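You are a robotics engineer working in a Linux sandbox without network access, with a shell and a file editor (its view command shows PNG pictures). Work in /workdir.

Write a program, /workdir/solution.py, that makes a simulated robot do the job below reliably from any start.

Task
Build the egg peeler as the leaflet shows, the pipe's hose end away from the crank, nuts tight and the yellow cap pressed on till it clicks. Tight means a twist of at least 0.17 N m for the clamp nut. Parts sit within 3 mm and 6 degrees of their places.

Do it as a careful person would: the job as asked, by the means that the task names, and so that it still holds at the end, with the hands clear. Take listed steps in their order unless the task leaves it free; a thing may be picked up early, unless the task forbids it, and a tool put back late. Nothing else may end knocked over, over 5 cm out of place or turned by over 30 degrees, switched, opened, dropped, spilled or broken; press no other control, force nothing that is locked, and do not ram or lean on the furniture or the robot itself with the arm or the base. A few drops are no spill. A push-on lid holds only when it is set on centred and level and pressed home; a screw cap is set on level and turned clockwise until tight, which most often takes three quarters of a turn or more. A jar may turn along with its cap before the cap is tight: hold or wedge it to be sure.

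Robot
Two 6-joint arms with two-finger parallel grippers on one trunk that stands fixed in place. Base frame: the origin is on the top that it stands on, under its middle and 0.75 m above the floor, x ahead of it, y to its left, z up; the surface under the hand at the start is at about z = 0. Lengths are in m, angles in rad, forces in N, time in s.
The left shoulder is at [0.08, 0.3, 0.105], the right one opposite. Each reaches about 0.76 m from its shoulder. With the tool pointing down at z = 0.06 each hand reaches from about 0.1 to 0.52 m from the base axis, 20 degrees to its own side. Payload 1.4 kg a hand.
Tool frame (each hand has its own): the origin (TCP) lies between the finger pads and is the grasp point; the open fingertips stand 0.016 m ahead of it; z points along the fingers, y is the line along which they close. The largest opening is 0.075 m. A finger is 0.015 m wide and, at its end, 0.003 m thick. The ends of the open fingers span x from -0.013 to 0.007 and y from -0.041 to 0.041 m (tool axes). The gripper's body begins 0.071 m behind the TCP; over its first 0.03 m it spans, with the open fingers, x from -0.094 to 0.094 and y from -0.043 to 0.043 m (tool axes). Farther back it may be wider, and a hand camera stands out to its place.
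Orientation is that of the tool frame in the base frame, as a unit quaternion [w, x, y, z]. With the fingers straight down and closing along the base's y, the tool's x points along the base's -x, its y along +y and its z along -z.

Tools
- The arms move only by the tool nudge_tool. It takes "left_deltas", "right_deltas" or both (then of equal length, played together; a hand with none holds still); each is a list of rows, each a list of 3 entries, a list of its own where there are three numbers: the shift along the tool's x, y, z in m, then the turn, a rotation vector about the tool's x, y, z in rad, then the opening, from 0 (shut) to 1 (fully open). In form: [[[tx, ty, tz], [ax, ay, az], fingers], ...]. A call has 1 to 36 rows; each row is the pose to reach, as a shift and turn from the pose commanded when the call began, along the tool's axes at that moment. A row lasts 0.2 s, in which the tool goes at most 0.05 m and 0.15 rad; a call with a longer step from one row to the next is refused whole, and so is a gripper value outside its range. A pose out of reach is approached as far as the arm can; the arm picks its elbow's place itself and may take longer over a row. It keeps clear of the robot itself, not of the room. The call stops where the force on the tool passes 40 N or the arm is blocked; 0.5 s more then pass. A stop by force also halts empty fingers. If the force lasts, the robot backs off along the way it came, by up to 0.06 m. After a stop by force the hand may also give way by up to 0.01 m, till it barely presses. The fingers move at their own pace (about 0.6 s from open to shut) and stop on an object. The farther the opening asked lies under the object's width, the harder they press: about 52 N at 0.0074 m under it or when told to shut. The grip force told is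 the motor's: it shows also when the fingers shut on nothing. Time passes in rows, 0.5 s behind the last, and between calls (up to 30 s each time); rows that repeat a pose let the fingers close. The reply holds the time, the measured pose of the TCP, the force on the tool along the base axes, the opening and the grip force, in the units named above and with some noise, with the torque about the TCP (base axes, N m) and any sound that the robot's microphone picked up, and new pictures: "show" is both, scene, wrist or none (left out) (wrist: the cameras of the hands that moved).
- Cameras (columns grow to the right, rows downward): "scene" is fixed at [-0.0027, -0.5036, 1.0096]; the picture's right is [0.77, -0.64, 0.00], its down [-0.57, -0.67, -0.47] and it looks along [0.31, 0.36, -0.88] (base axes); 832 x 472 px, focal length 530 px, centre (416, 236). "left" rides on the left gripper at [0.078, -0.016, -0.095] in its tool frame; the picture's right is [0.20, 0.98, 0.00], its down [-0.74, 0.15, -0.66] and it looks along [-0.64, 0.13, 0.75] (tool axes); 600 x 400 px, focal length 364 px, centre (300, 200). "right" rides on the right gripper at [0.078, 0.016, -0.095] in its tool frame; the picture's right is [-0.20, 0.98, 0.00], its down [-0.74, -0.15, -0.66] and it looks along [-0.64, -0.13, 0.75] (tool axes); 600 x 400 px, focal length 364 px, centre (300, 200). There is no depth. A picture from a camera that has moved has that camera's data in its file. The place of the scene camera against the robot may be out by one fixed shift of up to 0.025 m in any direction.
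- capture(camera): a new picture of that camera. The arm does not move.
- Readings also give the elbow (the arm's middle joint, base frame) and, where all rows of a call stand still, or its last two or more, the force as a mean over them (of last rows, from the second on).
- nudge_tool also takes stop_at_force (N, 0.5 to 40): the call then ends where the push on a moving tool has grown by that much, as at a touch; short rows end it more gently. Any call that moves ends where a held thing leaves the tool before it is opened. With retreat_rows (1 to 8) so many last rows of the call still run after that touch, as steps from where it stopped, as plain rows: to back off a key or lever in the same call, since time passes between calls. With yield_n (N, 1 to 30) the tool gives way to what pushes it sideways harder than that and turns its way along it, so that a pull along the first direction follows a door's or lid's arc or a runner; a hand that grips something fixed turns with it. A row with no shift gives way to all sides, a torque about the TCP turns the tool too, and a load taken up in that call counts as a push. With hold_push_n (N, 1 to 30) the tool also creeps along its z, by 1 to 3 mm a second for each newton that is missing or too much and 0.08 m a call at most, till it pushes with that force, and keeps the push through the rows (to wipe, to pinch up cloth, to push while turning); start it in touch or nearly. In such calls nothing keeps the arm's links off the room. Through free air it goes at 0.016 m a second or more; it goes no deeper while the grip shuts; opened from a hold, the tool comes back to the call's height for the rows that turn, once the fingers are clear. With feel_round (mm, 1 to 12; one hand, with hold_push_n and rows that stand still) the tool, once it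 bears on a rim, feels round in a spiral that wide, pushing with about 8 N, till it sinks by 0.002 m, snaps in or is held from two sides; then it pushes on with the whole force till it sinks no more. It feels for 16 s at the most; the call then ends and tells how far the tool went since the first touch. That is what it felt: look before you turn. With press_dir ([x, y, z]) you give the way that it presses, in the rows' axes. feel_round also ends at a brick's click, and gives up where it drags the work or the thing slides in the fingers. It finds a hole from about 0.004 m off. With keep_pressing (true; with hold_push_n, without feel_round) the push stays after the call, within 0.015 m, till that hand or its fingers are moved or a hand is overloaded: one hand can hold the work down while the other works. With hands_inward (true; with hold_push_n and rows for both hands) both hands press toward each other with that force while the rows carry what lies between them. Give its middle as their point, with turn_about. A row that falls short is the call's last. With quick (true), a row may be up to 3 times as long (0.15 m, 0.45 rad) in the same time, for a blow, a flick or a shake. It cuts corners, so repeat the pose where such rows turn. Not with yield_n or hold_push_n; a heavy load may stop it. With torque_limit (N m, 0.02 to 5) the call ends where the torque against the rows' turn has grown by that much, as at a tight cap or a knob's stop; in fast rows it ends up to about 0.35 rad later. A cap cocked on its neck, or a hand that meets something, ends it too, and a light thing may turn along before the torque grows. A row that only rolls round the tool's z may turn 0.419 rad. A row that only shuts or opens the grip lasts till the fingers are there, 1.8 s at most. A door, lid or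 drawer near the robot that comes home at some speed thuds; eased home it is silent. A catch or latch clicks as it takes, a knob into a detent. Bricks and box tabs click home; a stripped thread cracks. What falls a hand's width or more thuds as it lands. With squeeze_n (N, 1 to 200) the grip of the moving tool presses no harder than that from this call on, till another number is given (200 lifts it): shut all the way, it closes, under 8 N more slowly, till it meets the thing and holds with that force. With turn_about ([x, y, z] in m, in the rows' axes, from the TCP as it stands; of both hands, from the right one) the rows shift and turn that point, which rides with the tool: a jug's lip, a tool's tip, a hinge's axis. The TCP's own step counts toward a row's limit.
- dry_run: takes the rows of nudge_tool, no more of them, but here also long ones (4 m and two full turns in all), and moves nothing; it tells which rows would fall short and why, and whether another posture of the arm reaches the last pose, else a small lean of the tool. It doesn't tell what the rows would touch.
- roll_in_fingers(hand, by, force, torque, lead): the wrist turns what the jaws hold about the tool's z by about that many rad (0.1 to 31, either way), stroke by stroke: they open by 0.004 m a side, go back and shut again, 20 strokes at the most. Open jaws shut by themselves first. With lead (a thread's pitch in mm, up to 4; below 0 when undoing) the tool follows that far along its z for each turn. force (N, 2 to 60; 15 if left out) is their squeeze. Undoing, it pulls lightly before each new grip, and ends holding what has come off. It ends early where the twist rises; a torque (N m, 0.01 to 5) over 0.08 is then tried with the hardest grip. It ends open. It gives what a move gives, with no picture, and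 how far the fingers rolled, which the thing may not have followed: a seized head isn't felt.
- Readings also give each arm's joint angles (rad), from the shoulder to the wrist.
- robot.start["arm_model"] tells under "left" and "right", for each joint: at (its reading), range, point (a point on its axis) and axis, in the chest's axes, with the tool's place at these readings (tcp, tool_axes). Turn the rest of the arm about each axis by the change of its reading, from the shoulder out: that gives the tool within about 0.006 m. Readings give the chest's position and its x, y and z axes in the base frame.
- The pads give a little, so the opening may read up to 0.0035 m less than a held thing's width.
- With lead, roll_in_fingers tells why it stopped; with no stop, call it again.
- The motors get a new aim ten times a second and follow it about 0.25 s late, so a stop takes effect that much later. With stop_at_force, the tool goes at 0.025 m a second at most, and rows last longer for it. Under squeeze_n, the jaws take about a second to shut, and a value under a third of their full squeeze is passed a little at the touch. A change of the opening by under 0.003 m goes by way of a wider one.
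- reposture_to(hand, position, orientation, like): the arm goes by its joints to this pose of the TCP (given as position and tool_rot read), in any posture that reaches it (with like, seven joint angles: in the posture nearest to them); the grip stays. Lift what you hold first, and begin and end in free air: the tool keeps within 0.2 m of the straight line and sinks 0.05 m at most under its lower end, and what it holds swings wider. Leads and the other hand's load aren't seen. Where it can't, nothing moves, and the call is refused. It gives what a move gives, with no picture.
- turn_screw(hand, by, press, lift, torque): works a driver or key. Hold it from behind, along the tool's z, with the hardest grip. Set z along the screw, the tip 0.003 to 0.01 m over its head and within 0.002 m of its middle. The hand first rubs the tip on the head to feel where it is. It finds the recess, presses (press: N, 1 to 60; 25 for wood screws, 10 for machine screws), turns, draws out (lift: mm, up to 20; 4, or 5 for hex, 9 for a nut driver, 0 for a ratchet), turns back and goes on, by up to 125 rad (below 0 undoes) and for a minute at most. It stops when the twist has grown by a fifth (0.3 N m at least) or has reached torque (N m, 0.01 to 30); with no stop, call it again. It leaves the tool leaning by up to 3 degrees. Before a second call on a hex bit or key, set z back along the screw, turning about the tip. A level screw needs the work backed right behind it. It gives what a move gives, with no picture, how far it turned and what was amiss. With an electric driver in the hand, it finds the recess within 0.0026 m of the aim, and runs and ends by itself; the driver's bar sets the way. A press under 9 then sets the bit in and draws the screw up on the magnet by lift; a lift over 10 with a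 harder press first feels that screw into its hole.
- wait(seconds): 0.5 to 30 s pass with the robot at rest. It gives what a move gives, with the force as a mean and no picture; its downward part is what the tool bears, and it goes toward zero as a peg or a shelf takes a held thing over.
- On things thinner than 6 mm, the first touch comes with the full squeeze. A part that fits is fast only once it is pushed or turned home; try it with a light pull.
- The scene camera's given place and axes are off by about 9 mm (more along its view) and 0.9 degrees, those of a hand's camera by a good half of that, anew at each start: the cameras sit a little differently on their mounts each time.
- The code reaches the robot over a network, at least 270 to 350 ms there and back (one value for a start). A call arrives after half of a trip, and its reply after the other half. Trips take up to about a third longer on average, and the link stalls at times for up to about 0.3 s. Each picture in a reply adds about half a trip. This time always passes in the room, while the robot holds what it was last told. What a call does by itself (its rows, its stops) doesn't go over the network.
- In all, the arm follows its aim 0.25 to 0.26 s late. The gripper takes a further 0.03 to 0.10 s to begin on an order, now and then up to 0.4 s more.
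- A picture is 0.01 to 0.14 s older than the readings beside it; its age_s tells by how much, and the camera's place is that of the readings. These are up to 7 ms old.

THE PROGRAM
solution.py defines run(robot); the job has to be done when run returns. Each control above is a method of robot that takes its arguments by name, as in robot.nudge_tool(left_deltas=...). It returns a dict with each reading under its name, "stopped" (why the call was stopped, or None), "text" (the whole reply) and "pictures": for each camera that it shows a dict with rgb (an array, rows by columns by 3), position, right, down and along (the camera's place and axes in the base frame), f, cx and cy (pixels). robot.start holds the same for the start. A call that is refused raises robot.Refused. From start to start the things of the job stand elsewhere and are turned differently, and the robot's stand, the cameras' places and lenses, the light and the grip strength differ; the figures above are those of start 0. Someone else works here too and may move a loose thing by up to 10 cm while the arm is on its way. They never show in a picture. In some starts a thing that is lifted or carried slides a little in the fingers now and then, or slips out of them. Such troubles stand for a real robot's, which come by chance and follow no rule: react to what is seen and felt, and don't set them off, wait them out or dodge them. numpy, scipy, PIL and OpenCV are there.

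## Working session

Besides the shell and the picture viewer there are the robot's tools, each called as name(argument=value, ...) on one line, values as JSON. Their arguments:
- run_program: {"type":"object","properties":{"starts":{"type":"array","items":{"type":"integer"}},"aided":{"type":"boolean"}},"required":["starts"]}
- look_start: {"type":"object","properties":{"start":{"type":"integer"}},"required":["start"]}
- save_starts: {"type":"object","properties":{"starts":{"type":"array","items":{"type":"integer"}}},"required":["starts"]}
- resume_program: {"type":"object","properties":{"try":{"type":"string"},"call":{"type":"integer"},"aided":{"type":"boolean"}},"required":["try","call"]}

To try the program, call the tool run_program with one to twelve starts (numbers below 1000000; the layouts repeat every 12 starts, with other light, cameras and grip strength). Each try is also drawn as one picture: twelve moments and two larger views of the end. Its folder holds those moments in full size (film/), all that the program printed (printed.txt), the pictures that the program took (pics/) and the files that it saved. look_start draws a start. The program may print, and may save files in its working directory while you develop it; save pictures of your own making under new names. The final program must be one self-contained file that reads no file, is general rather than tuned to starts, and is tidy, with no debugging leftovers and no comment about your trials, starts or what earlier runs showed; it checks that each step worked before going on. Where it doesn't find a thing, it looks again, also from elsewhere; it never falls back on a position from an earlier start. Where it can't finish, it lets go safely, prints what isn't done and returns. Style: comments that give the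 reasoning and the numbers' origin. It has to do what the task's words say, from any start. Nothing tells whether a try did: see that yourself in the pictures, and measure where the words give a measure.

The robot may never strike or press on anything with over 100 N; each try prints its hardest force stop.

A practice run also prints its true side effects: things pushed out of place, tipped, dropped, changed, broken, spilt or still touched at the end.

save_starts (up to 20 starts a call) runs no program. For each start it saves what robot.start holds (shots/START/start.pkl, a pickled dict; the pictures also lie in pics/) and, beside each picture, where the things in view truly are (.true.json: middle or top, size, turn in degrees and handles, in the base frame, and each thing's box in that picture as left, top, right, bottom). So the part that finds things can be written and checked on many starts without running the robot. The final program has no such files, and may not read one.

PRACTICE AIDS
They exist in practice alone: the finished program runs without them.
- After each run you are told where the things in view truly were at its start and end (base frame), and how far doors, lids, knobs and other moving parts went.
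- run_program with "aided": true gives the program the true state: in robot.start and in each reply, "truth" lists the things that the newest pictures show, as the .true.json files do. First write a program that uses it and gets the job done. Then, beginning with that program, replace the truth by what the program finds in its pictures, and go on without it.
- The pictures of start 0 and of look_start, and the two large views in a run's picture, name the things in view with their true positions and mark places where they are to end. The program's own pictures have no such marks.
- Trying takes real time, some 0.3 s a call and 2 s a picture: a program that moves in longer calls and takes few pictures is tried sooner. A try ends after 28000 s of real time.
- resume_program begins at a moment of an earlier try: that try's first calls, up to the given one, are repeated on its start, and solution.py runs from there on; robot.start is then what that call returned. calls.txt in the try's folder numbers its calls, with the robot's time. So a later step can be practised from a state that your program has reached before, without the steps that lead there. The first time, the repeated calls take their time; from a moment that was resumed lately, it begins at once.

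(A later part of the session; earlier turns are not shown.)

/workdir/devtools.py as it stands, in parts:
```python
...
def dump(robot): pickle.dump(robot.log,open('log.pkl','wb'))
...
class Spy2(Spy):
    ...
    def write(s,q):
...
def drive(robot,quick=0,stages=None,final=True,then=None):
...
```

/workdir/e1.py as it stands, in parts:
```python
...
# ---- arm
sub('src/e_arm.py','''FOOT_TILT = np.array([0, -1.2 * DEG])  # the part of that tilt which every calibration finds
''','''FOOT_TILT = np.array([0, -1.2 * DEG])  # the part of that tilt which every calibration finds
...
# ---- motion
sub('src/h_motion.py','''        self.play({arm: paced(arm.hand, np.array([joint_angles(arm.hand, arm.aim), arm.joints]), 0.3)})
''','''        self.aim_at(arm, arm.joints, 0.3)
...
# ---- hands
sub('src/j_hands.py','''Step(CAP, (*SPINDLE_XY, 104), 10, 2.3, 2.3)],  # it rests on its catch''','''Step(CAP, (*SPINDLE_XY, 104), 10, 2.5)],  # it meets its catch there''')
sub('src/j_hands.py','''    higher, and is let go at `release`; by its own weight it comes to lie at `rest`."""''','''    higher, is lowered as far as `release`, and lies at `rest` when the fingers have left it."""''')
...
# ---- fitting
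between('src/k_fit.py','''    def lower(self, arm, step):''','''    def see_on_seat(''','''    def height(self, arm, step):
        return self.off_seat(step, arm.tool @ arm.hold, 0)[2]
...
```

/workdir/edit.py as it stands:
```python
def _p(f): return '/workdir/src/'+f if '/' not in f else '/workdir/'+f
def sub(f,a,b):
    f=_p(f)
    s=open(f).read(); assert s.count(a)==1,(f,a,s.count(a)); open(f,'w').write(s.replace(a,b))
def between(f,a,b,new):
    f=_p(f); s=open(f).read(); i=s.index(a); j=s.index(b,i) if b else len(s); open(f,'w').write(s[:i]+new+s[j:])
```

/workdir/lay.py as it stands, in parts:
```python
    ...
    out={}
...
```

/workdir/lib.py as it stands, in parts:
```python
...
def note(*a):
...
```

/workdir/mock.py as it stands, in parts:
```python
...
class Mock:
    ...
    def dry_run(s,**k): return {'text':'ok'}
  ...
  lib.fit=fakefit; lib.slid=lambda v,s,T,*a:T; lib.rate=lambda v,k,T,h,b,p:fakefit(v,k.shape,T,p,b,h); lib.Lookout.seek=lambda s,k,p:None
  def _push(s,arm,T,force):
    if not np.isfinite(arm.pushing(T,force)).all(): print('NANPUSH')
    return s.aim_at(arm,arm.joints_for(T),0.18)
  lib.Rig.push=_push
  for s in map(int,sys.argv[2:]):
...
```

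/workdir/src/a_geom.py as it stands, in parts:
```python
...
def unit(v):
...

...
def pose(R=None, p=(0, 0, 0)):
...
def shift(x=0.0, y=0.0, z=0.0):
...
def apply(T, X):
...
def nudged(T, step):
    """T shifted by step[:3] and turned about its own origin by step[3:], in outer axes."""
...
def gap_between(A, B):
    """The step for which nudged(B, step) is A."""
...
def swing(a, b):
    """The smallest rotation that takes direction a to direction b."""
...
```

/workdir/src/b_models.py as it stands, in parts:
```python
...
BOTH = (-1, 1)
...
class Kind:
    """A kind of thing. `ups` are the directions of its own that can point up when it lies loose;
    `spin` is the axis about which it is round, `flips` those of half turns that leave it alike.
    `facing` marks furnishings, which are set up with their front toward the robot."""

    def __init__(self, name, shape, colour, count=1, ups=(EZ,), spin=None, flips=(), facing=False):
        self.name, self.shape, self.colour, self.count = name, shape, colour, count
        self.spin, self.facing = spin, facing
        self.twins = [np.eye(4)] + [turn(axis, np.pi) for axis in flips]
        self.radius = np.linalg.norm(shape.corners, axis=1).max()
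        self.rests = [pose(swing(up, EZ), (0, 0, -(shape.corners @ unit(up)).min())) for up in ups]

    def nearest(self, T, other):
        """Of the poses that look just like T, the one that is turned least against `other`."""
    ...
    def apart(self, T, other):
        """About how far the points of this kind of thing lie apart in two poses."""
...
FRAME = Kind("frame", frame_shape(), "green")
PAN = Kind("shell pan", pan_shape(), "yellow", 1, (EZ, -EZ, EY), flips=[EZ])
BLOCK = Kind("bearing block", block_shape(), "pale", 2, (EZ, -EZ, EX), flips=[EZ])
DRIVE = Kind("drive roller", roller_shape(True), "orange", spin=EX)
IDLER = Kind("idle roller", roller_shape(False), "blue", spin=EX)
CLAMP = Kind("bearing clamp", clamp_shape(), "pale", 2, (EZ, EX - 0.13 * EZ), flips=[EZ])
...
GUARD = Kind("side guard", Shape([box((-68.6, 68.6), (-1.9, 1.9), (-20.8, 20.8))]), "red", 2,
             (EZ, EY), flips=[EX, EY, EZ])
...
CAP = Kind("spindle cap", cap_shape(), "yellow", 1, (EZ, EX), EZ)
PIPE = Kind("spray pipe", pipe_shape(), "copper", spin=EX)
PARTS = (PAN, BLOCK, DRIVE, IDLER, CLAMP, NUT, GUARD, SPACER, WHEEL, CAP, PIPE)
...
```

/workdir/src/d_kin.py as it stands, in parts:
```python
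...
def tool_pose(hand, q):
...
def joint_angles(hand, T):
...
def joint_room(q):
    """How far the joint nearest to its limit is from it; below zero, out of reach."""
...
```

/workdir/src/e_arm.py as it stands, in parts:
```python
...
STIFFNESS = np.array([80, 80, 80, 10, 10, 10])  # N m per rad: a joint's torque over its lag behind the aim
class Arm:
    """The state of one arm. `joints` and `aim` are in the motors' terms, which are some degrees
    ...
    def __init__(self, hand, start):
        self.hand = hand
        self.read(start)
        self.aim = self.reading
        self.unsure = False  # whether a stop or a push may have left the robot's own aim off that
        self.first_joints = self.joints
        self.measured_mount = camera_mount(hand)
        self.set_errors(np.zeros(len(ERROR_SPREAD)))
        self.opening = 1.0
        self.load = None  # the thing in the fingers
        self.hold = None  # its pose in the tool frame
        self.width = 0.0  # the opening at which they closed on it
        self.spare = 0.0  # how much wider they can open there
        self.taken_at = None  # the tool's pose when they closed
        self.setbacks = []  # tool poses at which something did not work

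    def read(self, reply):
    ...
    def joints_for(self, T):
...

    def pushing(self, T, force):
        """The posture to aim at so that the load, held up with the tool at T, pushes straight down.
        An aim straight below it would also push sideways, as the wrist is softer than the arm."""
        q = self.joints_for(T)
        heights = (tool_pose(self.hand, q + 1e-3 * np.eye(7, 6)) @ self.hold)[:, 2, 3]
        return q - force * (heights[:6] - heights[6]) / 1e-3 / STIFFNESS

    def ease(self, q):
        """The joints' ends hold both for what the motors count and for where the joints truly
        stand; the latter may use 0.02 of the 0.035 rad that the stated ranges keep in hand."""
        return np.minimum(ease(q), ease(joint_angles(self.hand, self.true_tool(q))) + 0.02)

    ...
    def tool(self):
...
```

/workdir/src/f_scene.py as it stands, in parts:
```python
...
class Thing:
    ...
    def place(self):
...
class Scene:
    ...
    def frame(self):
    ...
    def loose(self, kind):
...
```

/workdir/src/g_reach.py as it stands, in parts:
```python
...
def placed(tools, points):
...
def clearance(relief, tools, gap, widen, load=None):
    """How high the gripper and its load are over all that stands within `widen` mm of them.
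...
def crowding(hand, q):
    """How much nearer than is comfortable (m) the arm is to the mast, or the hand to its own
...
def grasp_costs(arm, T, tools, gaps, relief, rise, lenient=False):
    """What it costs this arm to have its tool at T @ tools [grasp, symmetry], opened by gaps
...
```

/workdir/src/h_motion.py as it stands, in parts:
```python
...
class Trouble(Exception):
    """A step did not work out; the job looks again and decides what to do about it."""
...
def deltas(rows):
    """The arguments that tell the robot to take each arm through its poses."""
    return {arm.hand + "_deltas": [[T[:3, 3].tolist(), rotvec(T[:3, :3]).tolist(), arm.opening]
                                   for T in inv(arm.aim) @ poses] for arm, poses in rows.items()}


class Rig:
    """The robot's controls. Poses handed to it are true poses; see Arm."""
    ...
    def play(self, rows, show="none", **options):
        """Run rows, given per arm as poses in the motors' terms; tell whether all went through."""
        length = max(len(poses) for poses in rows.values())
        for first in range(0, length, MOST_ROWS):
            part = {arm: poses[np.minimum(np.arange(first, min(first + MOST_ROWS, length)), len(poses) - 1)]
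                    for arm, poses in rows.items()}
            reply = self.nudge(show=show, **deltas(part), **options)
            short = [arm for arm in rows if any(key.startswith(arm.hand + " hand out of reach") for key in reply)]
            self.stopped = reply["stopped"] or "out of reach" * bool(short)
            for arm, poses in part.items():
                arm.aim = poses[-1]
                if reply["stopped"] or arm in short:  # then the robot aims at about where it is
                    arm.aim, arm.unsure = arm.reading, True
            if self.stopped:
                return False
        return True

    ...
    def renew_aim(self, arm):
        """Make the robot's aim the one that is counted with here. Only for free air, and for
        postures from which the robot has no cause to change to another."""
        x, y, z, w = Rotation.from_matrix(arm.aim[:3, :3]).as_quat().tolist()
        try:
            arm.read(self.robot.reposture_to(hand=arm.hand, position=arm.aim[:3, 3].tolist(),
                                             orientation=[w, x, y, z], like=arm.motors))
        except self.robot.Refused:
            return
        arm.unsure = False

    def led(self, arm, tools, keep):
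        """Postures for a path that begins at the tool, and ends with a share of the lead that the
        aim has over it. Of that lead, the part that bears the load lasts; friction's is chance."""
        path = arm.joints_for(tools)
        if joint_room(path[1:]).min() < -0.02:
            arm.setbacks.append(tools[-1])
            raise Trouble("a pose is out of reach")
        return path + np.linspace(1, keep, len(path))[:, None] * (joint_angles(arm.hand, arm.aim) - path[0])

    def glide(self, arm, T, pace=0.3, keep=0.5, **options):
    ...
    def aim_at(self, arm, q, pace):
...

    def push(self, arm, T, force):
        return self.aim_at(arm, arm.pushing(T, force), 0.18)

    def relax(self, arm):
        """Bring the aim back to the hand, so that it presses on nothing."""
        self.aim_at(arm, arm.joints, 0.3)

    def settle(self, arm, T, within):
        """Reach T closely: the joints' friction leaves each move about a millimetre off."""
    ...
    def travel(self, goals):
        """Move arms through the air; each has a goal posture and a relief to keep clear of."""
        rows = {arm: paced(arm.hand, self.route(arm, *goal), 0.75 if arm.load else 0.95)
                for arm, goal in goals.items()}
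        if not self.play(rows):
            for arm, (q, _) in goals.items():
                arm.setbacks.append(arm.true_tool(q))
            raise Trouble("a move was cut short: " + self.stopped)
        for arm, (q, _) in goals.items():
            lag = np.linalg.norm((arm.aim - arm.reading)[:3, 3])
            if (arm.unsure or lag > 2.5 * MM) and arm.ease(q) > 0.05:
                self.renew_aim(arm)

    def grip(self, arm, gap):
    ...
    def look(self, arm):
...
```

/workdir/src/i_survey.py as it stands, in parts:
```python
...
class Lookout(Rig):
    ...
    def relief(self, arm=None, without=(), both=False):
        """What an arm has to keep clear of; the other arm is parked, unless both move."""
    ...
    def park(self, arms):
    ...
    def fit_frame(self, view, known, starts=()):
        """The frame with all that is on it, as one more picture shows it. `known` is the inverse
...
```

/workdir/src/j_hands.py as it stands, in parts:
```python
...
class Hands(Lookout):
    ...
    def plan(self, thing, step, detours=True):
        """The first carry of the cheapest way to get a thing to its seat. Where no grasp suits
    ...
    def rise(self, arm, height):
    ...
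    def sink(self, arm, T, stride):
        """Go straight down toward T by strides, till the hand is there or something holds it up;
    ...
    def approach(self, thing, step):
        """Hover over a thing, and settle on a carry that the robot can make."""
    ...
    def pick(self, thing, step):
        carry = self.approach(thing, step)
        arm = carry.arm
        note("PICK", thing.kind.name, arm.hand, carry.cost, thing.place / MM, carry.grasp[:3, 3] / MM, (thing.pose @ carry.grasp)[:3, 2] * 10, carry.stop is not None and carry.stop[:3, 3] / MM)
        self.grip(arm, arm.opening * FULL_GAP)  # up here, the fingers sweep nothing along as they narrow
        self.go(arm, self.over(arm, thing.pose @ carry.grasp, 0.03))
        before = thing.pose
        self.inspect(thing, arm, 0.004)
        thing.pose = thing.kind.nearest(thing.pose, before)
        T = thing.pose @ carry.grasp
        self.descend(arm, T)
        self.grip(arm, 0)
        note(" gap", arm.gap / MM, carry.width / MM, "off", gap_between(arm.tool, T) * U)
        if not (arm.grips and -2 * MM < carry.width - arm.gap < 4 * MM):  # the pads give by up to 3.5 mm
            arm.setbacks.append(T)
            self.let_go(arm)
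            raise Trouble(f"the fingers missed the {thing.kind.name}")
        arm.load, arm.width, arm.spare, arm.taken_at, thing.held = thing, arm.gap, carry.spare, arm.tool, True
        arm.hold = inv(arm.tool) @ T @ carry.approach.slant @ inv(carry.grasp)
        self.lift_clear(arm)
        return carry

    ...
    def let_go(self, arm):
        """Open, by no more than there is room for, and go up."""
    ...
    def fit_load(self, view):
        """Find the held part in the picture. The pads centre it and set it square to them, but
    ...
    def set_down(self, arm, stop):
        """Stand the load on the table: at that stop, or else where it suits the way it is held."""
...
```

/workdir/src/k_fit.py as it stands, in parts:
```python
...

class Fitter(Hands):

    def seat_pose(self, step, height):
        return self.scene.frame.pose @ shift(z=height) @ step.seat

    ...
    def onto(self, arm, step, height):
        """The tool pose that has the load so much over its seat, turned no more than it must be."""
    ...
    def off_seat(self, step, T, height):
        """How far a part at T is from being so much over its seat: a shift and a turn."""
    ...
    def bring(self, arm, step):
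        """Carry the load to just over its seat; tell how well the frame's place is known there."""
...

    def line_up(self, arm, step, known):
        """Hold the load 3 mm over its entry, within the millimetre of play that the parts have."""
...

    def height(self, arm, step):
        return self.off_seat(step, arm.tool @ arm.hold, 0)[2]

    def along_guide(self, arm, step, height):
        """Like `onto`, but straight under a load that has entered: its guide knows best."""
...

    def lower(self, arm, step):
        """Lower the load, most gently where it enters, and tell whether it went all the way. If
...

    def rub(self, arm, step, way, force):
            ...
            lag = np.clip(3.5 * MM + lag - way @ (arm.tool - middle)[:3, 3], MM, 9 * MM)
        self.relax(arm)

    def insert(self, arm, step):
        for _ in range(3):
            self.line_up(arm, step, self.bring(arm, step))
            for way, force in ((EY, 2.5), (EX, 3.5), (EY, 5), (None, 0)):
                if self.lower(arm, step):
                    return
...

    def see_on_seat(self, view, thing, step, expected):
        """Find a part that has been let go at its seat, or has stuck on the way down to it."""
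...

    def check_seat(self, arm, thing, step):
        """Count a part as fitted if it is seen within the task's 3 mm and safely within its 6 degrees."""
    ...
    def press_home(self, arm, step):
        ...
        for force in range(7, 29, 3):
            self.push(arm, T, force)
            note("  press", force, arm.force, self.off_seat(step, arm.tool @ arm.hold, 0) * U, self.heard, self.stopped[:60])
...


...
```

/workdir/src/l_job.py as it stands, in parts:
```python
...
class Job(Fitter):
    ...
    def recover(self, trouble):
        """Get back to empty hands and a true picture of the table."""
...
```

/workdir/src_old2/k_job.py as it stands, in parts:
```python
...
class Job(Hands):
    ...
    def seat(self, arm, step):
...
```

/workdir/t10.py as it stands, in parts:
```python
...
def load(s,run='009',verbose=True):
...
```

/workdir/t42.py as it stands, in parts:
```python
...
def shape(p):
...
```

```bash
cd /workdir && cat > e2.py <<'EOF'
from edit import *
# ---- weights
sub('b_models.py','''    `facing` marks furnishings, which are set up with their front toward the robot."""''','''    `facing` marks furnishings, which are set up with their front toward the robot. A `weight` (N)
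    is given where it is enough to pull the arm down."""''')
sub('b_models.py','flips=(), facing=False):','flips=(), facing=False, weight=0.0):')
sub('b_models.py','self.spin, self.facing = spin, facing','self.spin, self.facing, self.weight = spin, facing, weight')
sub('b_models.py','"orange", spin=EX)','"orange", spin=EX, weight=1.45)')
sub('b_models.py','"blue", spin=EX)','"blue", spin=EX, weight=1.4)')
sub('b_models.py','(EZ, -EZ, EY), flips=[EZ])','(EZ, -EZ, EY), flips=[EZ], weight=0.4)')
sub('b_models.py','"copper", spin=EX)','"copper", spin=EX, weight=0.4)')
sub('e_arm.py','''        self.aim = self.reading
''','''        self.aim = self.reading  # where the tool is meant to be
        self.order = self.reading  # what the robot has been told to that end
''')
between('e_arm.py','''    def pushing(self, T, force):''','''    def ease(self, q):''','''    def lead(self, q, force, point):
        """How far the joints' aims have to be from the postures q for a point of the tool to push
        with that force. Just aiming beyond it would also push sideways, as the wrist is soft."""
        X = tool_pose(self.hand, q[..., None, :] + 1e-3 * np.eye(7, 6)) @ np.r_[point, 1]
        return (X[..., :6, :3] - X[..., 6:, :3]) @ force / 1e-3 / STIFFNESS

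    def orders(self, aims):
        """What to tell the robot for the tool to get to these poses; it doesn't know of the load."""
        if not (self.load and self.load.kind.weight):
            return aims
        q = joint_angles(self.hand, aims)
        return tool_pose(self.hand, q + self.lead(q, self.load.kind.weight * EZ, self.hold[:3, 3]))

''')
sub('h_motion.py','for T in inv(arm.aim) @ poses] for arm','for T in inv(arm.order) @ arm.orders(poses)] for arm')
sub('h_motion.py','''                arm.aim = poses[-1]
''','''                arm.aim, arm.order = poses[-1], arm.orders(poses[-1])
''')
sub('h_motion.py','arm.aim, arm.unsure = arm.reading, True','arm.aim, arm.order, arm.unsure = arm.reading, arm.reading, True')
sub('h_motion.py','from_matrix(arm.aim[:3, :3])','from_matrix(arm.order[:3, :3])')
sub('h_motion.py','position=arm.aim[:3, 3].tolist()','position=arm.order[:3, 3].tolist()')
sub('h_motion.py','(arm.aim - arm.reading)[:3, 3])','(arm.aim - arm.reading)[:3, 3])')
sub('h_motion.py','''        aim has over it. Of that lead, the part that bears the load lasts; friction's is chance."""''','''        aim has over it. What friction adds to that lead is chance, the rest of it lasts."""''')
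between('h_motion.py','''    def push(self, arm, T, force):''','''    def relax(''','''    def push(self, arm, T, force, place=None):
        """With the tool held up at T, the load is to push with that force at its middle or at a place."""
        q, point = arm.joints_for(T), arm.hold[:3, 3] if place is None else apply(inv(T), place)
        return self.aim_at(arm, q + arm.lead(q, force, point), 0.18)

''')
sub('j_hands.py','''        arm.hold = inv(arm.tool) @ T @ carry.approach.slant @ inv(carry.grasp)
''','''        slip = gap_between(inv(arm.tool) @ T, np.eye(4)) * [1, 0, 1, 0, 1, 0]  # the pads take out the rest
        arm.hold = nudged(np.eye(4), slip) @ carry.approach.slant @ inv(carry.grasp)
''')
sub('j_hands.py','''        self.relax(arm)
        wide = arm.gap + max(1.3 * arm.spare, 6 * MM)
        self.grip(arm, wide if clearance(self.relief(), arm.tool[None], wide, 1)[0] > 0 else arm.gap + 6 * MM)
        if arm.load:
            arm.load.pose, arm.load.held, arm.load = arm.tool @ arm.hold, False, None
''','''        self.relax(arm)
        wide = arm.gap + max(1.3 * arm.spare, 6 * MM)
        roomy = clearance(self.relief(), arm.tool[None], wide, 1)[0] > 0
        if arm.load:
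            arm.load.pose, arm.load.held, arm.load = arm.tool @ arm.hold, False, None
        self.grip(arm, wide if roomy else arm.gap + 6 * MM)
''')
between('k_fit.py','''    def line_up(self, arm, step, known):''','''    def height(self''','''    def line_up(self, arm, known, goal):
        """Hold the load where goal() says, by the latest pictures, within the parts' millimetre of play."""
        for _ in range(3):
            view = self.look(arm)
            self.fit_load(view)
            before, known = self.scene.frame.pose, self.fit_frame(view, known)
            self.settle(arm, goal(), 1.2 * MM)
            note("  off", gap_between(arm.tool, goal()) * U)
            if FRAME.apart(self.scene.frame.pose, before) < 1.2 * MM:
                break

''')
between('k_fit.py','''    def lower(self, arm, step):''','''    def see_on_seat(''','''    def lower(self, arm, step, aside):
        """Lower the load, most gently over the first 12 mm, where it may catch. It is pushed with
        4 N where it sticks, and onto a seat that is to bear it."""
        first = max(min(self.height(arm, step), step.entry) - 12 * MM, step.release)
        entered = self.sink(arm, shift(*aside) @ self.onto(arm, step, first), 5 * MM)
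        for _ in range(3):
            down = entered and self.sink(arm, self.along_guide(arm, step, step.release), 12 * MM)
            height = self.height(arm, step)
            if not down or step.release < step.rest + 5 * MM:
                self.push(arm, self.along_guide(arm, step, max(height - MM, step.release)), -4 * EZ)
            entered = self.height(arm, step) < height - 4 * MM
            if down or not entered:
                break
        note(" down", self.off_seat(step, arm.tool @ arm.hold, step.release) * U, arm.force, self.stopped[:60])

    def is_down(self, arm, step):
        self.fit_load(self.look(arm))
        off = self.off_seat(step, arm.tool @ arm.hold, step.release)
        return np.linalg.norm(off[:2]) < 5 * MM and off[2] < 4 * MM and np.linalg.norm(off[3:]) < 4 * DEG

    def drop_in(self, arm, step, known, attempt):
        """Lower the load straight onto its seat. Where it catches, lift it off and try 2 mm aside:
        the arm is too soft to drag it there."""
        self.line_up(arm, known, lambda: self.onto(arm, step, step.entry + 3 * MM))
        aside = np.zeros(3)
        for angle in (0, 180, 90, 270, None):
            self.lower(arm, step, aside)
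            if self.is_down(arm, step):
                return True
            off = self.off_seat(step, arm.tool @ arm.hold, 0)
            if angle is None or np.linalg.norm(off[3:]) > 6 * DEG or np.linalg.norm(off[:2]) > 7 * MM:
                return False
            aside = self.scene.frame.pose[:3, :3] @ rot(EZ * (angle + 45 * attempt) * DEG) @ EX * 2 * MM
            self.relax(arm)
            self.glide(arm, shift(*aside) @ self.onto(arm, step, off[2] + 6 * MM), keep=0)

    def aslant(self, arm, step, signs, ends):
        """The tool pose that has the guard leaning, with the ends of its lowest edge at places as
        in SLOTTING, and those places. `signs` tell which end goes first and which way it leans."""
        first, second = np.array(ends) * [*signs, 1] * MM + (82 * MM - step.seat[2, 3]) * EZ
        R = swing(EX, unit(first - second) * signs[0]) @ rot(-EX * signs[1] * GUARD_LEAN)
        T = self.seat_pose(step, 0) @ pose(R, first) @ shift(*GUARD.shape.corners.min(0) * [*signs, -1] * [1, 1, -1] * [1, 1, -1])
        return GUARD.nearest(T, arm.tool @ arm.hold) @ inv(arm.hold), apply(self.seat_pose(step, 0), [first, second])

    def slot_in(self, arm, step, known, attempt):
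        """A guard has under a millimetre of play and no chamfers, and its slots are out of sight. So
        it goes in aslant, one end after the other, and is pushed against their walls to find them."""
        bias = np.array([0, (0, -1.5, 1.5)[attempt], 0])
        choices = list(itertools.product(BOTH, BOTH))
        tools = np.array([[self.aslant(arm, step, signs, SLOTTING[0][0])[0] for signs in choices]])
        cost = grasp_costs(arm, np.eye(4), tools, np.array([arm.width]), self.relief(arm), 0, True)[0]
        nearer = np.sign(apply(inv(step.seat) @ inv(self.scene.frame.pose), arm.tool[:3, 3])[0])
        signs = choices[np.argmin(np.minimum(cost, 50) + [2 * (end != nearer) for end, _ in choices])]
        note("  slot", signs, cost, nearer)
        self.glide(arm, shift(z=3 * MM) @ self.aslant(arm, step, signs, SLOTTING[0][0])[0])
        self.line_up(arm, known, lambda: self.aslant(arm, step, signs, SLOTTING[0][0] + bias)[0])
        for ends, force, end, checked in SLOTTING[1:]:
            T, places = self.aslant(arm, step, signs, ends + bias)
            self.push(arm, T, self.scene.frame.pose[:3, :3] @ (np.array(force) * [*signs, 1]), places[end])
            reached = apply(arm.tool @ inv(T), places)
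            note("   ends", (apply(inv(self.seat_pose(step, 0)), reached) / MM * [*signs, 1]).ravel(), arm.force)
            if checked and reached[end, 2] > places[end, 2] + 3 * MM:
                return False
        self.glide(arm, self.along_guide(arm, step, self.height(arm, step)), keep=0)
        self.lower(arm, step, np.zeros(3))
        return self.is_down(arm, step)

    def insert(self, arm, step):
        for attempt in range(3):
            if (self.slot_in if step.kind is GUARD else self.drop_in)(arm, step, self.bring(arm, step), attempt):
                return
            self.relax(arm)
            self.rise(arm, step.entry + 0.015 - self.height(arm, step))
        arm.setbacks.append(self.onto(arm, step, 0))
        raise Trouble(f"the {step.kind.name} does not go onto its seat")

''')
sub('k_fit.py',"shift(*GUARD.shape.corners.min(0) * [*signs, -1] * [1, 1, -1] * [1, 1, -1])","shift(*GUARD.shape.corners.min(0) * [*signs, -1])")
sub('k_fit.py',"self.push(arm, T, force)","self.push(arm, T, -force * EZ)")
sub('k_fit.py','''
class Fitter(Hands):
''','''
# How a guard goes into its slots, which are 5.6 mm wide and end 69.5 mm from the middle. Leaning by
# 12 degrees, its lowest edge has all that width to land in, and it can go 8 mm deep. Each move
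# gives the two ends of that edge (mm from the middle between the slots' tops: toward the first
# end, the way it leans, up), a force (N), the end that pushes, and whether it must be in by then.
GUARD_LEAN = 12 * DEG
SLOTTING = [([(65.5, 0, 3), (-71.5, 0, 12)], (0, 0, 0), 0, False),
            ([(65.5, 0, -2), (-71.5, 0, 8)], (0, 0, -0.5), 0, False),
            ([(69.5, 2.5, -2), (-67.5, 0, 8)], (2, 2, -1), 0, False),
            ([(69.3, 1.3, -7.5), (-67.5, 0, 4)], (0.8, 0, -1.2), 0, True),
            ([(69.3, 1.3, -7.5), (-67.5, 0, -2)], (0.8, 0, -0.5), 1, False),
            ([(69.3, 1.3, -7.5), (-67.5, 2.5, -2)], (0.8, 2, -0.8), 1, False),
            ([(69.0, 1.3, -7.5), (-68.0, 1.3, -7.5)], (0.3, 0, -1.2), 1, True)]


class Fitter(Hands):
''')
EOF
python e2.py && python - <<'EOF'
s=open('/workdir/mock.py').read()
s=s.replace("def _push(s,arm,T,force):\n    if not np.isfinite(arm.pushing(T,force)).all(): print('NANPUSH')","def _push(s,arm,T,force,place=None):\n    if not np.isfinite(arm.lead(arm.joints_for(T),force,np.zeros(3))).all(): print('NANPUSH')")
s=s.replace("  lib.Rig.push=_push","  lib.Rig.push=_push; lib.Arm.orders=lambda s,a:a")
open('/workdir/mock.py','w').write(s)
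EOF
timeout 300 python mock.py vv 2 | grep -A22 "PICK side guard" | head -50 | cut -c1-170
```

```text
PICK side guard right 1.00 [ 490. -170.  31.] [31.2 0. 13.1] [-0.  3.4 -9.4] False
 see side guard right 0.70 0.56 [0. 0. 0. 0. 0. 0.]
 gap 2.80 3.80 off [-0. -0. 0. -0. 0. -0.]
  load 0.70 0.36 [ 0. 0. 0. 0. -0. 0.]
  frame 0.70 0.40 [0. 0. 0. 0. 0. 0.]
  slot (1, -1) [0.4 inf 0.5 0.9] 1.00
  load 0.70 0.36 [0. 0. 0. 0. 0. 0.]
  frame 0.70 0.45 [0. 0. 0. 0. 0. 0.]
  off [-0. -0. 0. -0. 0. -0.]
   ends [ 65.5  0.  -1.3 -71.5  0.  8.7] [0 0 0]
   ends [ 69.5  2.5 -1.3 -67.5  0.  8.7] [0 0 0]
   ends [ 69.3  1.3 -6.8 -67.5  0.  4.7] [0 0 0]
   ends [ 69.3  1.3 -6.8 -67.5  0.  -1.3] [0 0 0]
   ends [ 69.3  1.3 -6.8 -67.5  2.5 -1.3] [0 0 0]
   ends [ 69.  1.3 -6.8 -68.  1.3 -6.8] [0 0 0]
 down [-0.1 -0.1 0. -0.  0. -0. ] [0 0 0] 
  load 0.70 0.17 [ 0. -0. 0. -0. 0. -0.]
  frame 0.70 0.33 [0. 0. 0. 0. 0. 0.]
 seated side guard 0.70 0.57 [0. 0. 0. 0. 0. 0.]
 see side guard right 0.70 0.66 [0. 0. 0. 0. 0. 0.]
PICK side guard right 1.62 [ 435. -170.  31.] [33.7 -0. 15.9] [ 0.  5. -8.7] False
 see side guard right 0.70 0.63 [0. 0. 0. 0. 0. 0.]
 gap 2.80 3.80 off [-0. -0. -0. -0. 0. -0.]
  load 0.70 0.51 [ 0. 0. -0. 0. -0. -0.]
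  frame 0.70 0.39 [0. 0. 0. 0. 0. 0.]
  slot (1, -1) [0.5 inf 0.6 0.6] 1.00
  load 0.70 0.51 [ 0. 0. -0. 0. 0. 0.]
  frame 0.70 0.45 [0. 0. 0. 0. 0. 0.]
  off [-0. -0. 0. -0. 0. -0.]
   ends [ 65.5  0.  -1.3 -71.5  0.  8.7] [0 0 0]
   ends [ 69.5  2.5 -1.3 -67.5  0.  8.7] [0 0 0]
   ends [ 69.3  1.3 -6.8 -67.5  0.  4.7] [0 0 0]
   ends [ 69.3  1.3 -6.8 -67.5  0.  -1.3] [0 0 0]
   ends [ 69.3  1.3 -6.8 -67.5  2.5 -1.3] [0 0 0]
   ends [ 69.  1.3 -6.8 -68.  1.3 -6.8] [0 0 0]
 down [-0.1 -0.1 0. -0.  0. -0. ] [0 0 0] 
  load 0.70 0.31 [ 0. -0. 0. 0. 0. 0.]
  frame 0.70 0.42 [0. 0. 0. 0. 0. 0.]
 seated side guard 0.70 0.61 [0. 0. 0. 0. 0. 0.]
 see spacer right 0.70 1.00 [0. 0. 0. 0. 0. 0.]
PICK spacer right 0.18 [ 340. -103.  21.] [ 2.7 0. 10.6] [-0.2 1.7 -9.8] False
 see spacer right 0.70 1.00 [0. 0. 0. 0. 0. 0.]
 gap 21.00 22.00 off [-0. -0. -0. -0. 0. -0.]
```

```bash
cd /workdir && cat > bench.py <<'EOF'
from devtools import *
def guard_bench(J,rounds=3,trials=4):
    rng=np.random.default_rng(1); steps=STAGES[6]; res=[]
    fl=Hands.fit_load; err=[np.zeros(6)]
    def fit_load(s,view):
        a=view.arm; T=a.tool@a.hold
        if getattr(a,'bias',None) is not None: a.hold=a.hold@inv(a.bias)
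        fl(s,view)
        a.bias=nudged(np.eye(4),err[0]); a.hold=a.hold@a.bias
    Hands.fit_load=fit_load
    for k in range(rounds*2):
        step=steps[k%2]
        try:
            if step in J.placed:
                thing=J.placed.pop(step); thing.seat=None
                if k>=4: step=step
            else: thing=min(J.scene.loose(GUARD),key=lambda t:J.plan(t,step,False).cost)
            for _ in range(3):
                err[0]=np.zeros(6)
                for a in J.arms: a.bias=None
                carry=J.pick(thing,step); arm=carry.arm
                if carry.stop is None: break
                J.set_down(arm,carry.stop)
            for t in range(trials):
                err[0]=rng.uniform(-1,1,6)*[2,1.3,1,0,1,0.6]/U*(0<t<trials-1)
                ok=J.slot_in(arm,step,J.bring(arm,step),0)
                lib.note('TRIAL',k,t,arm.hand,err[0]*U,ok); res.append('+' if ok else '-')
                if t<trials-1 or not ok:
                    J.relax(arm); J.rise(arm,step.entry+0.015-J.height(arm,step))
            if not ok: J.insert(arm,step)
            arm.setbacks.append(arm.tool); arm.setbacks.append(arm.tool)
            J.let_go(arm); J.check_seat(arm,thing,step); J.placed[step]=thing; res.append(' ')
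        except Trouble as e:
            lib.note('TROUBLE',e); res.append('! ')
            try: J.recover(e)
            except Trouble: pass
    print(''.join(res))
def dry_bench(robot,seconds=1300):
    J=Job(robot); J.park(J.arms); rng=np.random.default_rng(2); out=[]; t0=time.time(); import re
    while time.time()-t0<seconds and len(out)<4000:
        arm=J.arms[int(rng.random()<0.25)]; h=arm.hand; o=HANDS[h=='left']; mode=rng.choice(3,p=[0.55,0.33,0.12])
        ang=rng.uniform(-np.pi*0.62,np.pi*0.62); d=np.array([np.cos(ang),np.sin(ang),0])
        if mode==0: c=BASE[h]+d*rng.uniform(0.02,0.12)+EZ*rng.choice([rng.uniform(0.01,0.06),rng.uniform(0.01,0.2)]); away=d*0.16+EZ*0.03
        elif mode==1:
            c=BASE[o]+[rng.uniform(-0.03,0.1),SIDE[h]*rng.uniform(0.02,0.17),rng.uniform(-0.01,0.03)]; away=np.array([0.05,SIDE[h]*0.05,0.09])*rng.uniform(0.5,1.3,3)
        else: c=d*0.05+EZ*rng.uniform(0.01,0.1); away=d*0.16
        tilt=rng.uniform(0,50*DEG); ta=rng.uniform(0,2*np.pi)
        R=rot(tilt*np.array([np.cos(ta),np.sin(ta),0]))@rot(EZ*rng.uniform(0,2*np.pi))@rot(EY*np.pi)
        T=np.array([pose(R,c+s*away) for s in np.linspace(1,0,32)]); q=joint_angles(h,T); room=joint_room(q)
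        n=int(np.argmax(np.r_[room<0.03,True]))
        if n<14 or crowding(h,q[0])>-0.005: continue
        high=LIFTED+q[0]*[1,0,0,0,0,1]; high[0]=np.clip(high[0],-0.9,0.9)
        rows=np.r_[tool_pose(h,np.array([(arm.joints+high)/2,high,(high+q[0])/2])),T[:n]]
        arm.opening=float(rng.choice([0.25,0.4,1.0]))
        try: text=robot.dry_run(**deltas({arm:rows}))['text']
        except robot.Refused as e: text='refused '+str(e)
        out.append((h,mode,arm.opening,rows,text))
        if len(out)%100==0: pickle.dump(out,open('dry.pkl','wb'))
    pickle.dump(out,open('dry.pkl','wb')); print(len(out),out[0][-1])
EOF
cat > solution.py <<'EOF'
import sys,os; sys.path.insert(0,'/workdir')
from bench import *
def run(robot):
    if os.getcwd().endswith('start9'): return dry_bench(robot)
    drive(robot,quick=3.0,stages=[],final=False,then=guard_bench)
EOF
python - <<'EOF'
from bench import *
import mock,os
os.chdir('/tmp'); R=mock.Mock(9); dry_bench(R,3)
o=pickle.load(open('dry.pkl','rb')); print(np.bincount([x[1] for x in o]))
EOF
```

```text
1302 ok
[951 250 101]
```

run_program(starts=[9,2,0,7], aided=true)

```text
start 9: the program ran to its end; ended at 883 s after 2451 calls; force stops 0; side effects: none; picture: runs/028_start9/film.png
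truly, at the start (base frame, m): peeler frame middle [0.275, 0.075, 0.053], turned -89.0 degrees; shell pan middle [0.163, 0.469, 0.021], turned 11.0 degrees; bearing block middle [0.212, 0.392, 0.021], turned -78.0 degrees; bearing block middle [0.58, 0.426, 0.013], turned 174.0 degrees; drive roller middle [0.319, 0.408, 0.026], turned -90.0 degrees; idle roller middle [0.374, 0.419, 0.026], turned -90.0 degrees; spray pipe middle [0.458, 0.363, 0.018], turned 88.0 degrees; bearing clamp middle [0.117, -0.195, 0.032], turned -118.0 degrees; side guard middle [0.385, -0.17, 0.031], turned -90.0 degrees; bearing clamp middle [0.254, -0.24, 0.04], turned -165.0 degrees; side guard middle [0.44, -0.17, 0.031], turned -90.0 degrees; spacer middle [0.173, -0.023, 0.013], turned -165.0 degrees; crank wheel middle [0.532, -0.201, 0.02], turned 147.0 degrees; clamp nut middle [0.212, -0.396, 0.007], turned -160.0 degrees; clamp nut middle [0.411, -0.352, 0.012], turned -117.0 degrees; clamp nut middle [0.129, 0.074, 0.007], turned -51.0 degrees
truly, at the end (base frame, m): peeler frame middle [0.275, 0.075, 0.053], turned -89.0 degrees; shell pan middle [0.163, 0.469, 0.021], turned 11.0 degrees; bearing block middle [0.212, 0.392, 0.021], turned -78.0 degrees; bearing block middle [0.58, 0.426, 0.013], turned 174.0 degrees; drive roller middle [0.319, 0.408, 0.026], turned -90.0 degrees; idle roller middle [0.374, 0.419, 0.026], turned -90.0 degrees; spray pipe middle [0.458, 0.363, 0.018], turned 88.0 degrees; bearing clamp middle [0.117, -0.195, 0.032], turned -118.0 degrees; side guard middle [0.385, -0.17, 0.031], turned -90.0 degrees; bearing clamp middle [0.254, -0.24, 0.04], turned -165.0 degrees; side guard middle [0.44, -0.17, 0.031], turned -90.0 degrees; spacer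 middle [0.173, -0.023, 0.013], turned -165.0 degrees; crank wheel middle [0.532, -0.201, 0.02], turned 147.0 degrees; clamp nut middle [0.212, -0.396, 0.007], turned -160.0 degrees; clamp nut middle [0.129, 0.074, 0.007], turned -51.0 degrees; spindle cap middle [0.42, -0.052, 0.008], turned -157.0 degrees
2449 right hand would fall short: row 24, 25, 26, 27, 28, 29, 30, 31, 32, 33, 34, 35 (row 24: the arm would meet the robot's body; short by 0.008 m and 0.0 rad; no clear posture reaches the last pose from here; it does with the tool turned by [0.07, 0.524, -0.052] rad about the base axes)

start 2: the program ran to its end; ended at 1493 s after 768 calls; force stops 0; side effects: none; picture: runs/028_start2/film.png
truly, at the start (base frame, m): peeler frame middle [0.331, 0.107, 0.053], turned -100.0 degrees; shell pan middle [0.27, 0.375, 0.022], turned 39.0 degrees; bearing block middle [0.368, 0.578, 0.013], turned 95.0 degrees; bearing block middle [0.131, 0.153, 0.013], turned 131.0 degrees; drive roller middle [0.369, 0.408, 0.026], turned -90.0 degrees; idle roller middle [0.424, 0.418, 0.026], turned -90.0 degrees; spray pipe middle [0.569, 0.449, 0.009], turned 103.0 degrees; bearing clamp middle [0.315, -0.399, 0.032], turned -61.0 degrees; side guard middle [0.435, -0.17, 0.031], turned -90.0 degrees; bearing clamp middle [0.146, -0.013, 0.032], turned 169.0 degrees; side guard middle [0.49, -0.17, 0.031], turned -90.0 degrees; crank wheel middle [0.501, -0.381, 0.024], turned 43.0 degrees; clamp nut middle [0.383, -0.149, 0.015], turned 29.0 degrees; clamp nut middle [0.21, -0.161, 0.011], turned 3.0 degrees; clamp nut middle [0.295, -0.206, 0.015], turned 171.0 degrees; clamp nut middle [0.36, -0.202, 0.015], turned 69.0 degrees
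truly, at the end (base frame, m): peeler frame middle [0.331, 0.107, 0.053], turned -100.0 degrees; shell pan middle [0.27, 0.375, 0.022], turned 39.0 degrees; bearing block middle [0.368, 0.578, 0.013], turned 95.0 degrees; bearing block middle [0.131, 0.153, 0.013], turned 131.0 degrees; drive roller middle [0.369, 0.408, 0.026], turned -90.0 degrees; idle roller middle [0.424, 0.418, 0.026], turned -90.0 degrees; spray pipe middle [0.569, 0.449, 0.009], turned 103.0 degrees; bearing clamp middle [0.315, -0.399, 0.032], turned -61.0 degrees; side guard middle [0.372, 0.14, 0.081], turned -100.0 degrees; bearing clamp middle [0.146, -0.013, 0.032], turned 169.0 degrees; side guard middle [0.303, 0.153, 0.081], turned -100.0 degrees; spacer middle [0.34, -0.103, 0.021], turned -84.0 degrees; clamp nut middle [0.383, -0.149, 0.015], turned 29.0 degrees; clamp nut middle [0.21, -0.161, 0.011], turned 3.0 degrees; clamp nut middle [0.295, -0.206, 0.015], turned 171.0 degrees; clamp nut middle [0.36, -0.202, 0.015], turned 69.0 degrees
++++ ++-+ ++++ ++++ ++++ --+-! 
done 0 calls 762 t 1492.8 real 1592 | 746:the side guard does not go onto its seat

start 0: the program ran to its end; ended at 1423 s after 735 calls; force stops 0; side effects: none; picture: runs/028_start0/film.png
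truly, at the start (base frame, m): peeler frame middle [0.383, 0.065, 0.053], turned 176.0 degrees; shell pan middle [0.114, 0.478, 0.014], turned -31.0 degrees; bearing block middle [0.278, 0.402, 0.021], turned 6.0 degrees; bearing block middle [0.245, 0.201, 0.018], turned -122.0 degrees; drive roller middle [0.351, 0.334, 0.026], turned -95.0 degrees; idle roller middle [0.407, 0.339, 0.026], turned -95.0 degrees; spray pipe middle [0.463, 0.328, 0.028], turned -95.0 degrees; bearing clamp middle [0.36, -0.087, 0.032], turned -174.0 degrees; side guard middle [0.435, -0.22, 0.031], turned -90.0 degrees; bearing clamp middle [0.351, -0.44, 0.032], turned 102.0 degrees; side guard middle [0.49, -0.22, 0.031], turned -90.0 degrees; spacer middle [0.176, -0.447, 0.013], turned -59.0 degrees; crank wheel middle [0.583, -0.442, 0.02], turned 58.0 degrees; clamp nut middle [0.176, -0.402, 0.007], turned 164.0 degrees; clamp nut middle [0.396, -0.341, 0.015], turned 111.0 degrees; clamp nut middle [0.232, -0.126, 0.011], turned -174.0 degrees
truly, at the end (base frame, m): peeler frame middle [0.383, 0.065, 0.053], turned 176.0 degrees; shell pan middle [0.114, 0.478, 0.014], turned -31.0 degrees; bearing block middle [0.278, 0.402, 0.021], turned 6.0 degrees; bearing block middle [0.245, 0.201, 0.018], turned -122.0 degrees; drive roller middle [0.351, 0.334, 0.026], turned -95.0 degrees; idle roller middle [0.407, 0.339, 0.026], turned -95.0 degrees; spray pipe middle [0.463, 0.328, 0.028], turned -95.0 degrees; bearing clamp middle [0.36, -0.087, 0.032], turned -174.0 degrees; side guard middle [0.424, 0.097, 0.081], turned 176.0 degrees; bearing clamp middle [0.351, -0.44, 0.032], turned 102.0 degrees; side guard middle [0.419, 0.027, 0.081], turned 176.0 degrees;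 spacer middle [0.176, -0.447, 0.013], turned -59.0 degrees; crank wheel middle [0.583, -0.442, 0.02], turned 58.0 degrees; clamp nut middle [0.176, -0.402, 0.007], turned 164.0 degrees; clamp nut middle [0.396, -0.341, 0.015], turned 111.0 degrees; clamp nut middle [0.232, -0.126, 0.011], turned -174.0 degrees
++++ ++++ +-+- ++++ ++++ ++++ 
done 0 calls 729 t 1422.8 real 1545 |

start 7: the program ran to its end; ended at 1317 s after 690 calls; force stops 0; side effects: none; picture: runs/028_start7/film.png
truly, at the start (base frame, m): peeler frame middle [0.343, 0.162, 0.053], turned -175.0 degrees; shell pan middle [0.19, 0.46, 0.02], turned 48.0 degrees; bearing block middle [0.315, 0.471, 0.021], turned 1.0 degrees; bearing block middle [0.212, 0.303, 0.02], turned -56.0 degrees; drive roller middle [0.367, 0.407, 0.026], turned -89.0 degrees; idle roller middle [0.422, 0.418, 0.026], turned -89.0 degrees; spray pipe middle [0.479, 0.413, 0.028], turned -89.0 degrees; bearing clamp middle [0.312, -0.113, 0.04], turned -86.0 degrees; side guard middle [0.435, -0.17, 0.031], turned -90.0 degrees; bearing clamp middle [0.272, -0.004, 0.032], turned 89.0 degrees; side guard middle [0.49, -0.17, 0.031], turned -90.0 degrees; spacer middle [0.16, -0.055, 0.013], turned -5.0 degrees; crank wheel middle [0.416, -0.339, 0.028], turned -47.0 degrees; clamp nut middle [0.121, -0.175, 0.007], turned 17.0 degrees; clamp nut middle [0.104, -0.118, 0.007], turned -79.0 degrees; clamp nut middle [0.407, -0.22, 0.015], turned 3.0 degrees
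truly, at the end (base frame, m): peeler frame middle [0.343, 0.162, 0.053], turned -175.0 degrees; shell pan middle [0.19, 0.46, 0.02], turned 48.0 degrees; bearing block middle [0.315, 0.471, 0.021], turned 1.0 degrees; bearing block middle [0.212, 0.303, 0.02], turned -56.0 degrees; drive roller middle [0.367, 0.407, 0.026], turned -89.0 degrees; idle roller middle [0.422, 0.418, 0.026], turned -89.0 degrees; spray pipe middle [0.479, 0.413, 0.028], turned -89.0 degrees; bearing clamp middle [0.312, -0.113, 0.04], turned -86.0 degrees; side guard middle [0.38, 0.2, 0.081], turned 5.0 degrees; bearing clamp middle [0.272, -0.004, 0.032], turned 89.0 degrees; side guard middle [0.385, 0.131, 0.081], turned -175.0 degrees; spacer middle [0.16, -0.055, 0.013], turned -5.0 degrees; crank wheel middle [0.416, -0.339, 0.028], turned -47.0 degrees; clamp nut middle [0.104, -0.118, 0.007], turned -79.0 degrees; clamp nut middle [0.407, -0.22, 0.015], turned 4.0 degrees; clamp nut middle [0.133, 0.04, 0.007], turned -99.0 degrees
++++ ++++ ++++ ++++ ++++ +-++ 
done 0 calls 684 t 1316.9 real 1448 |
```

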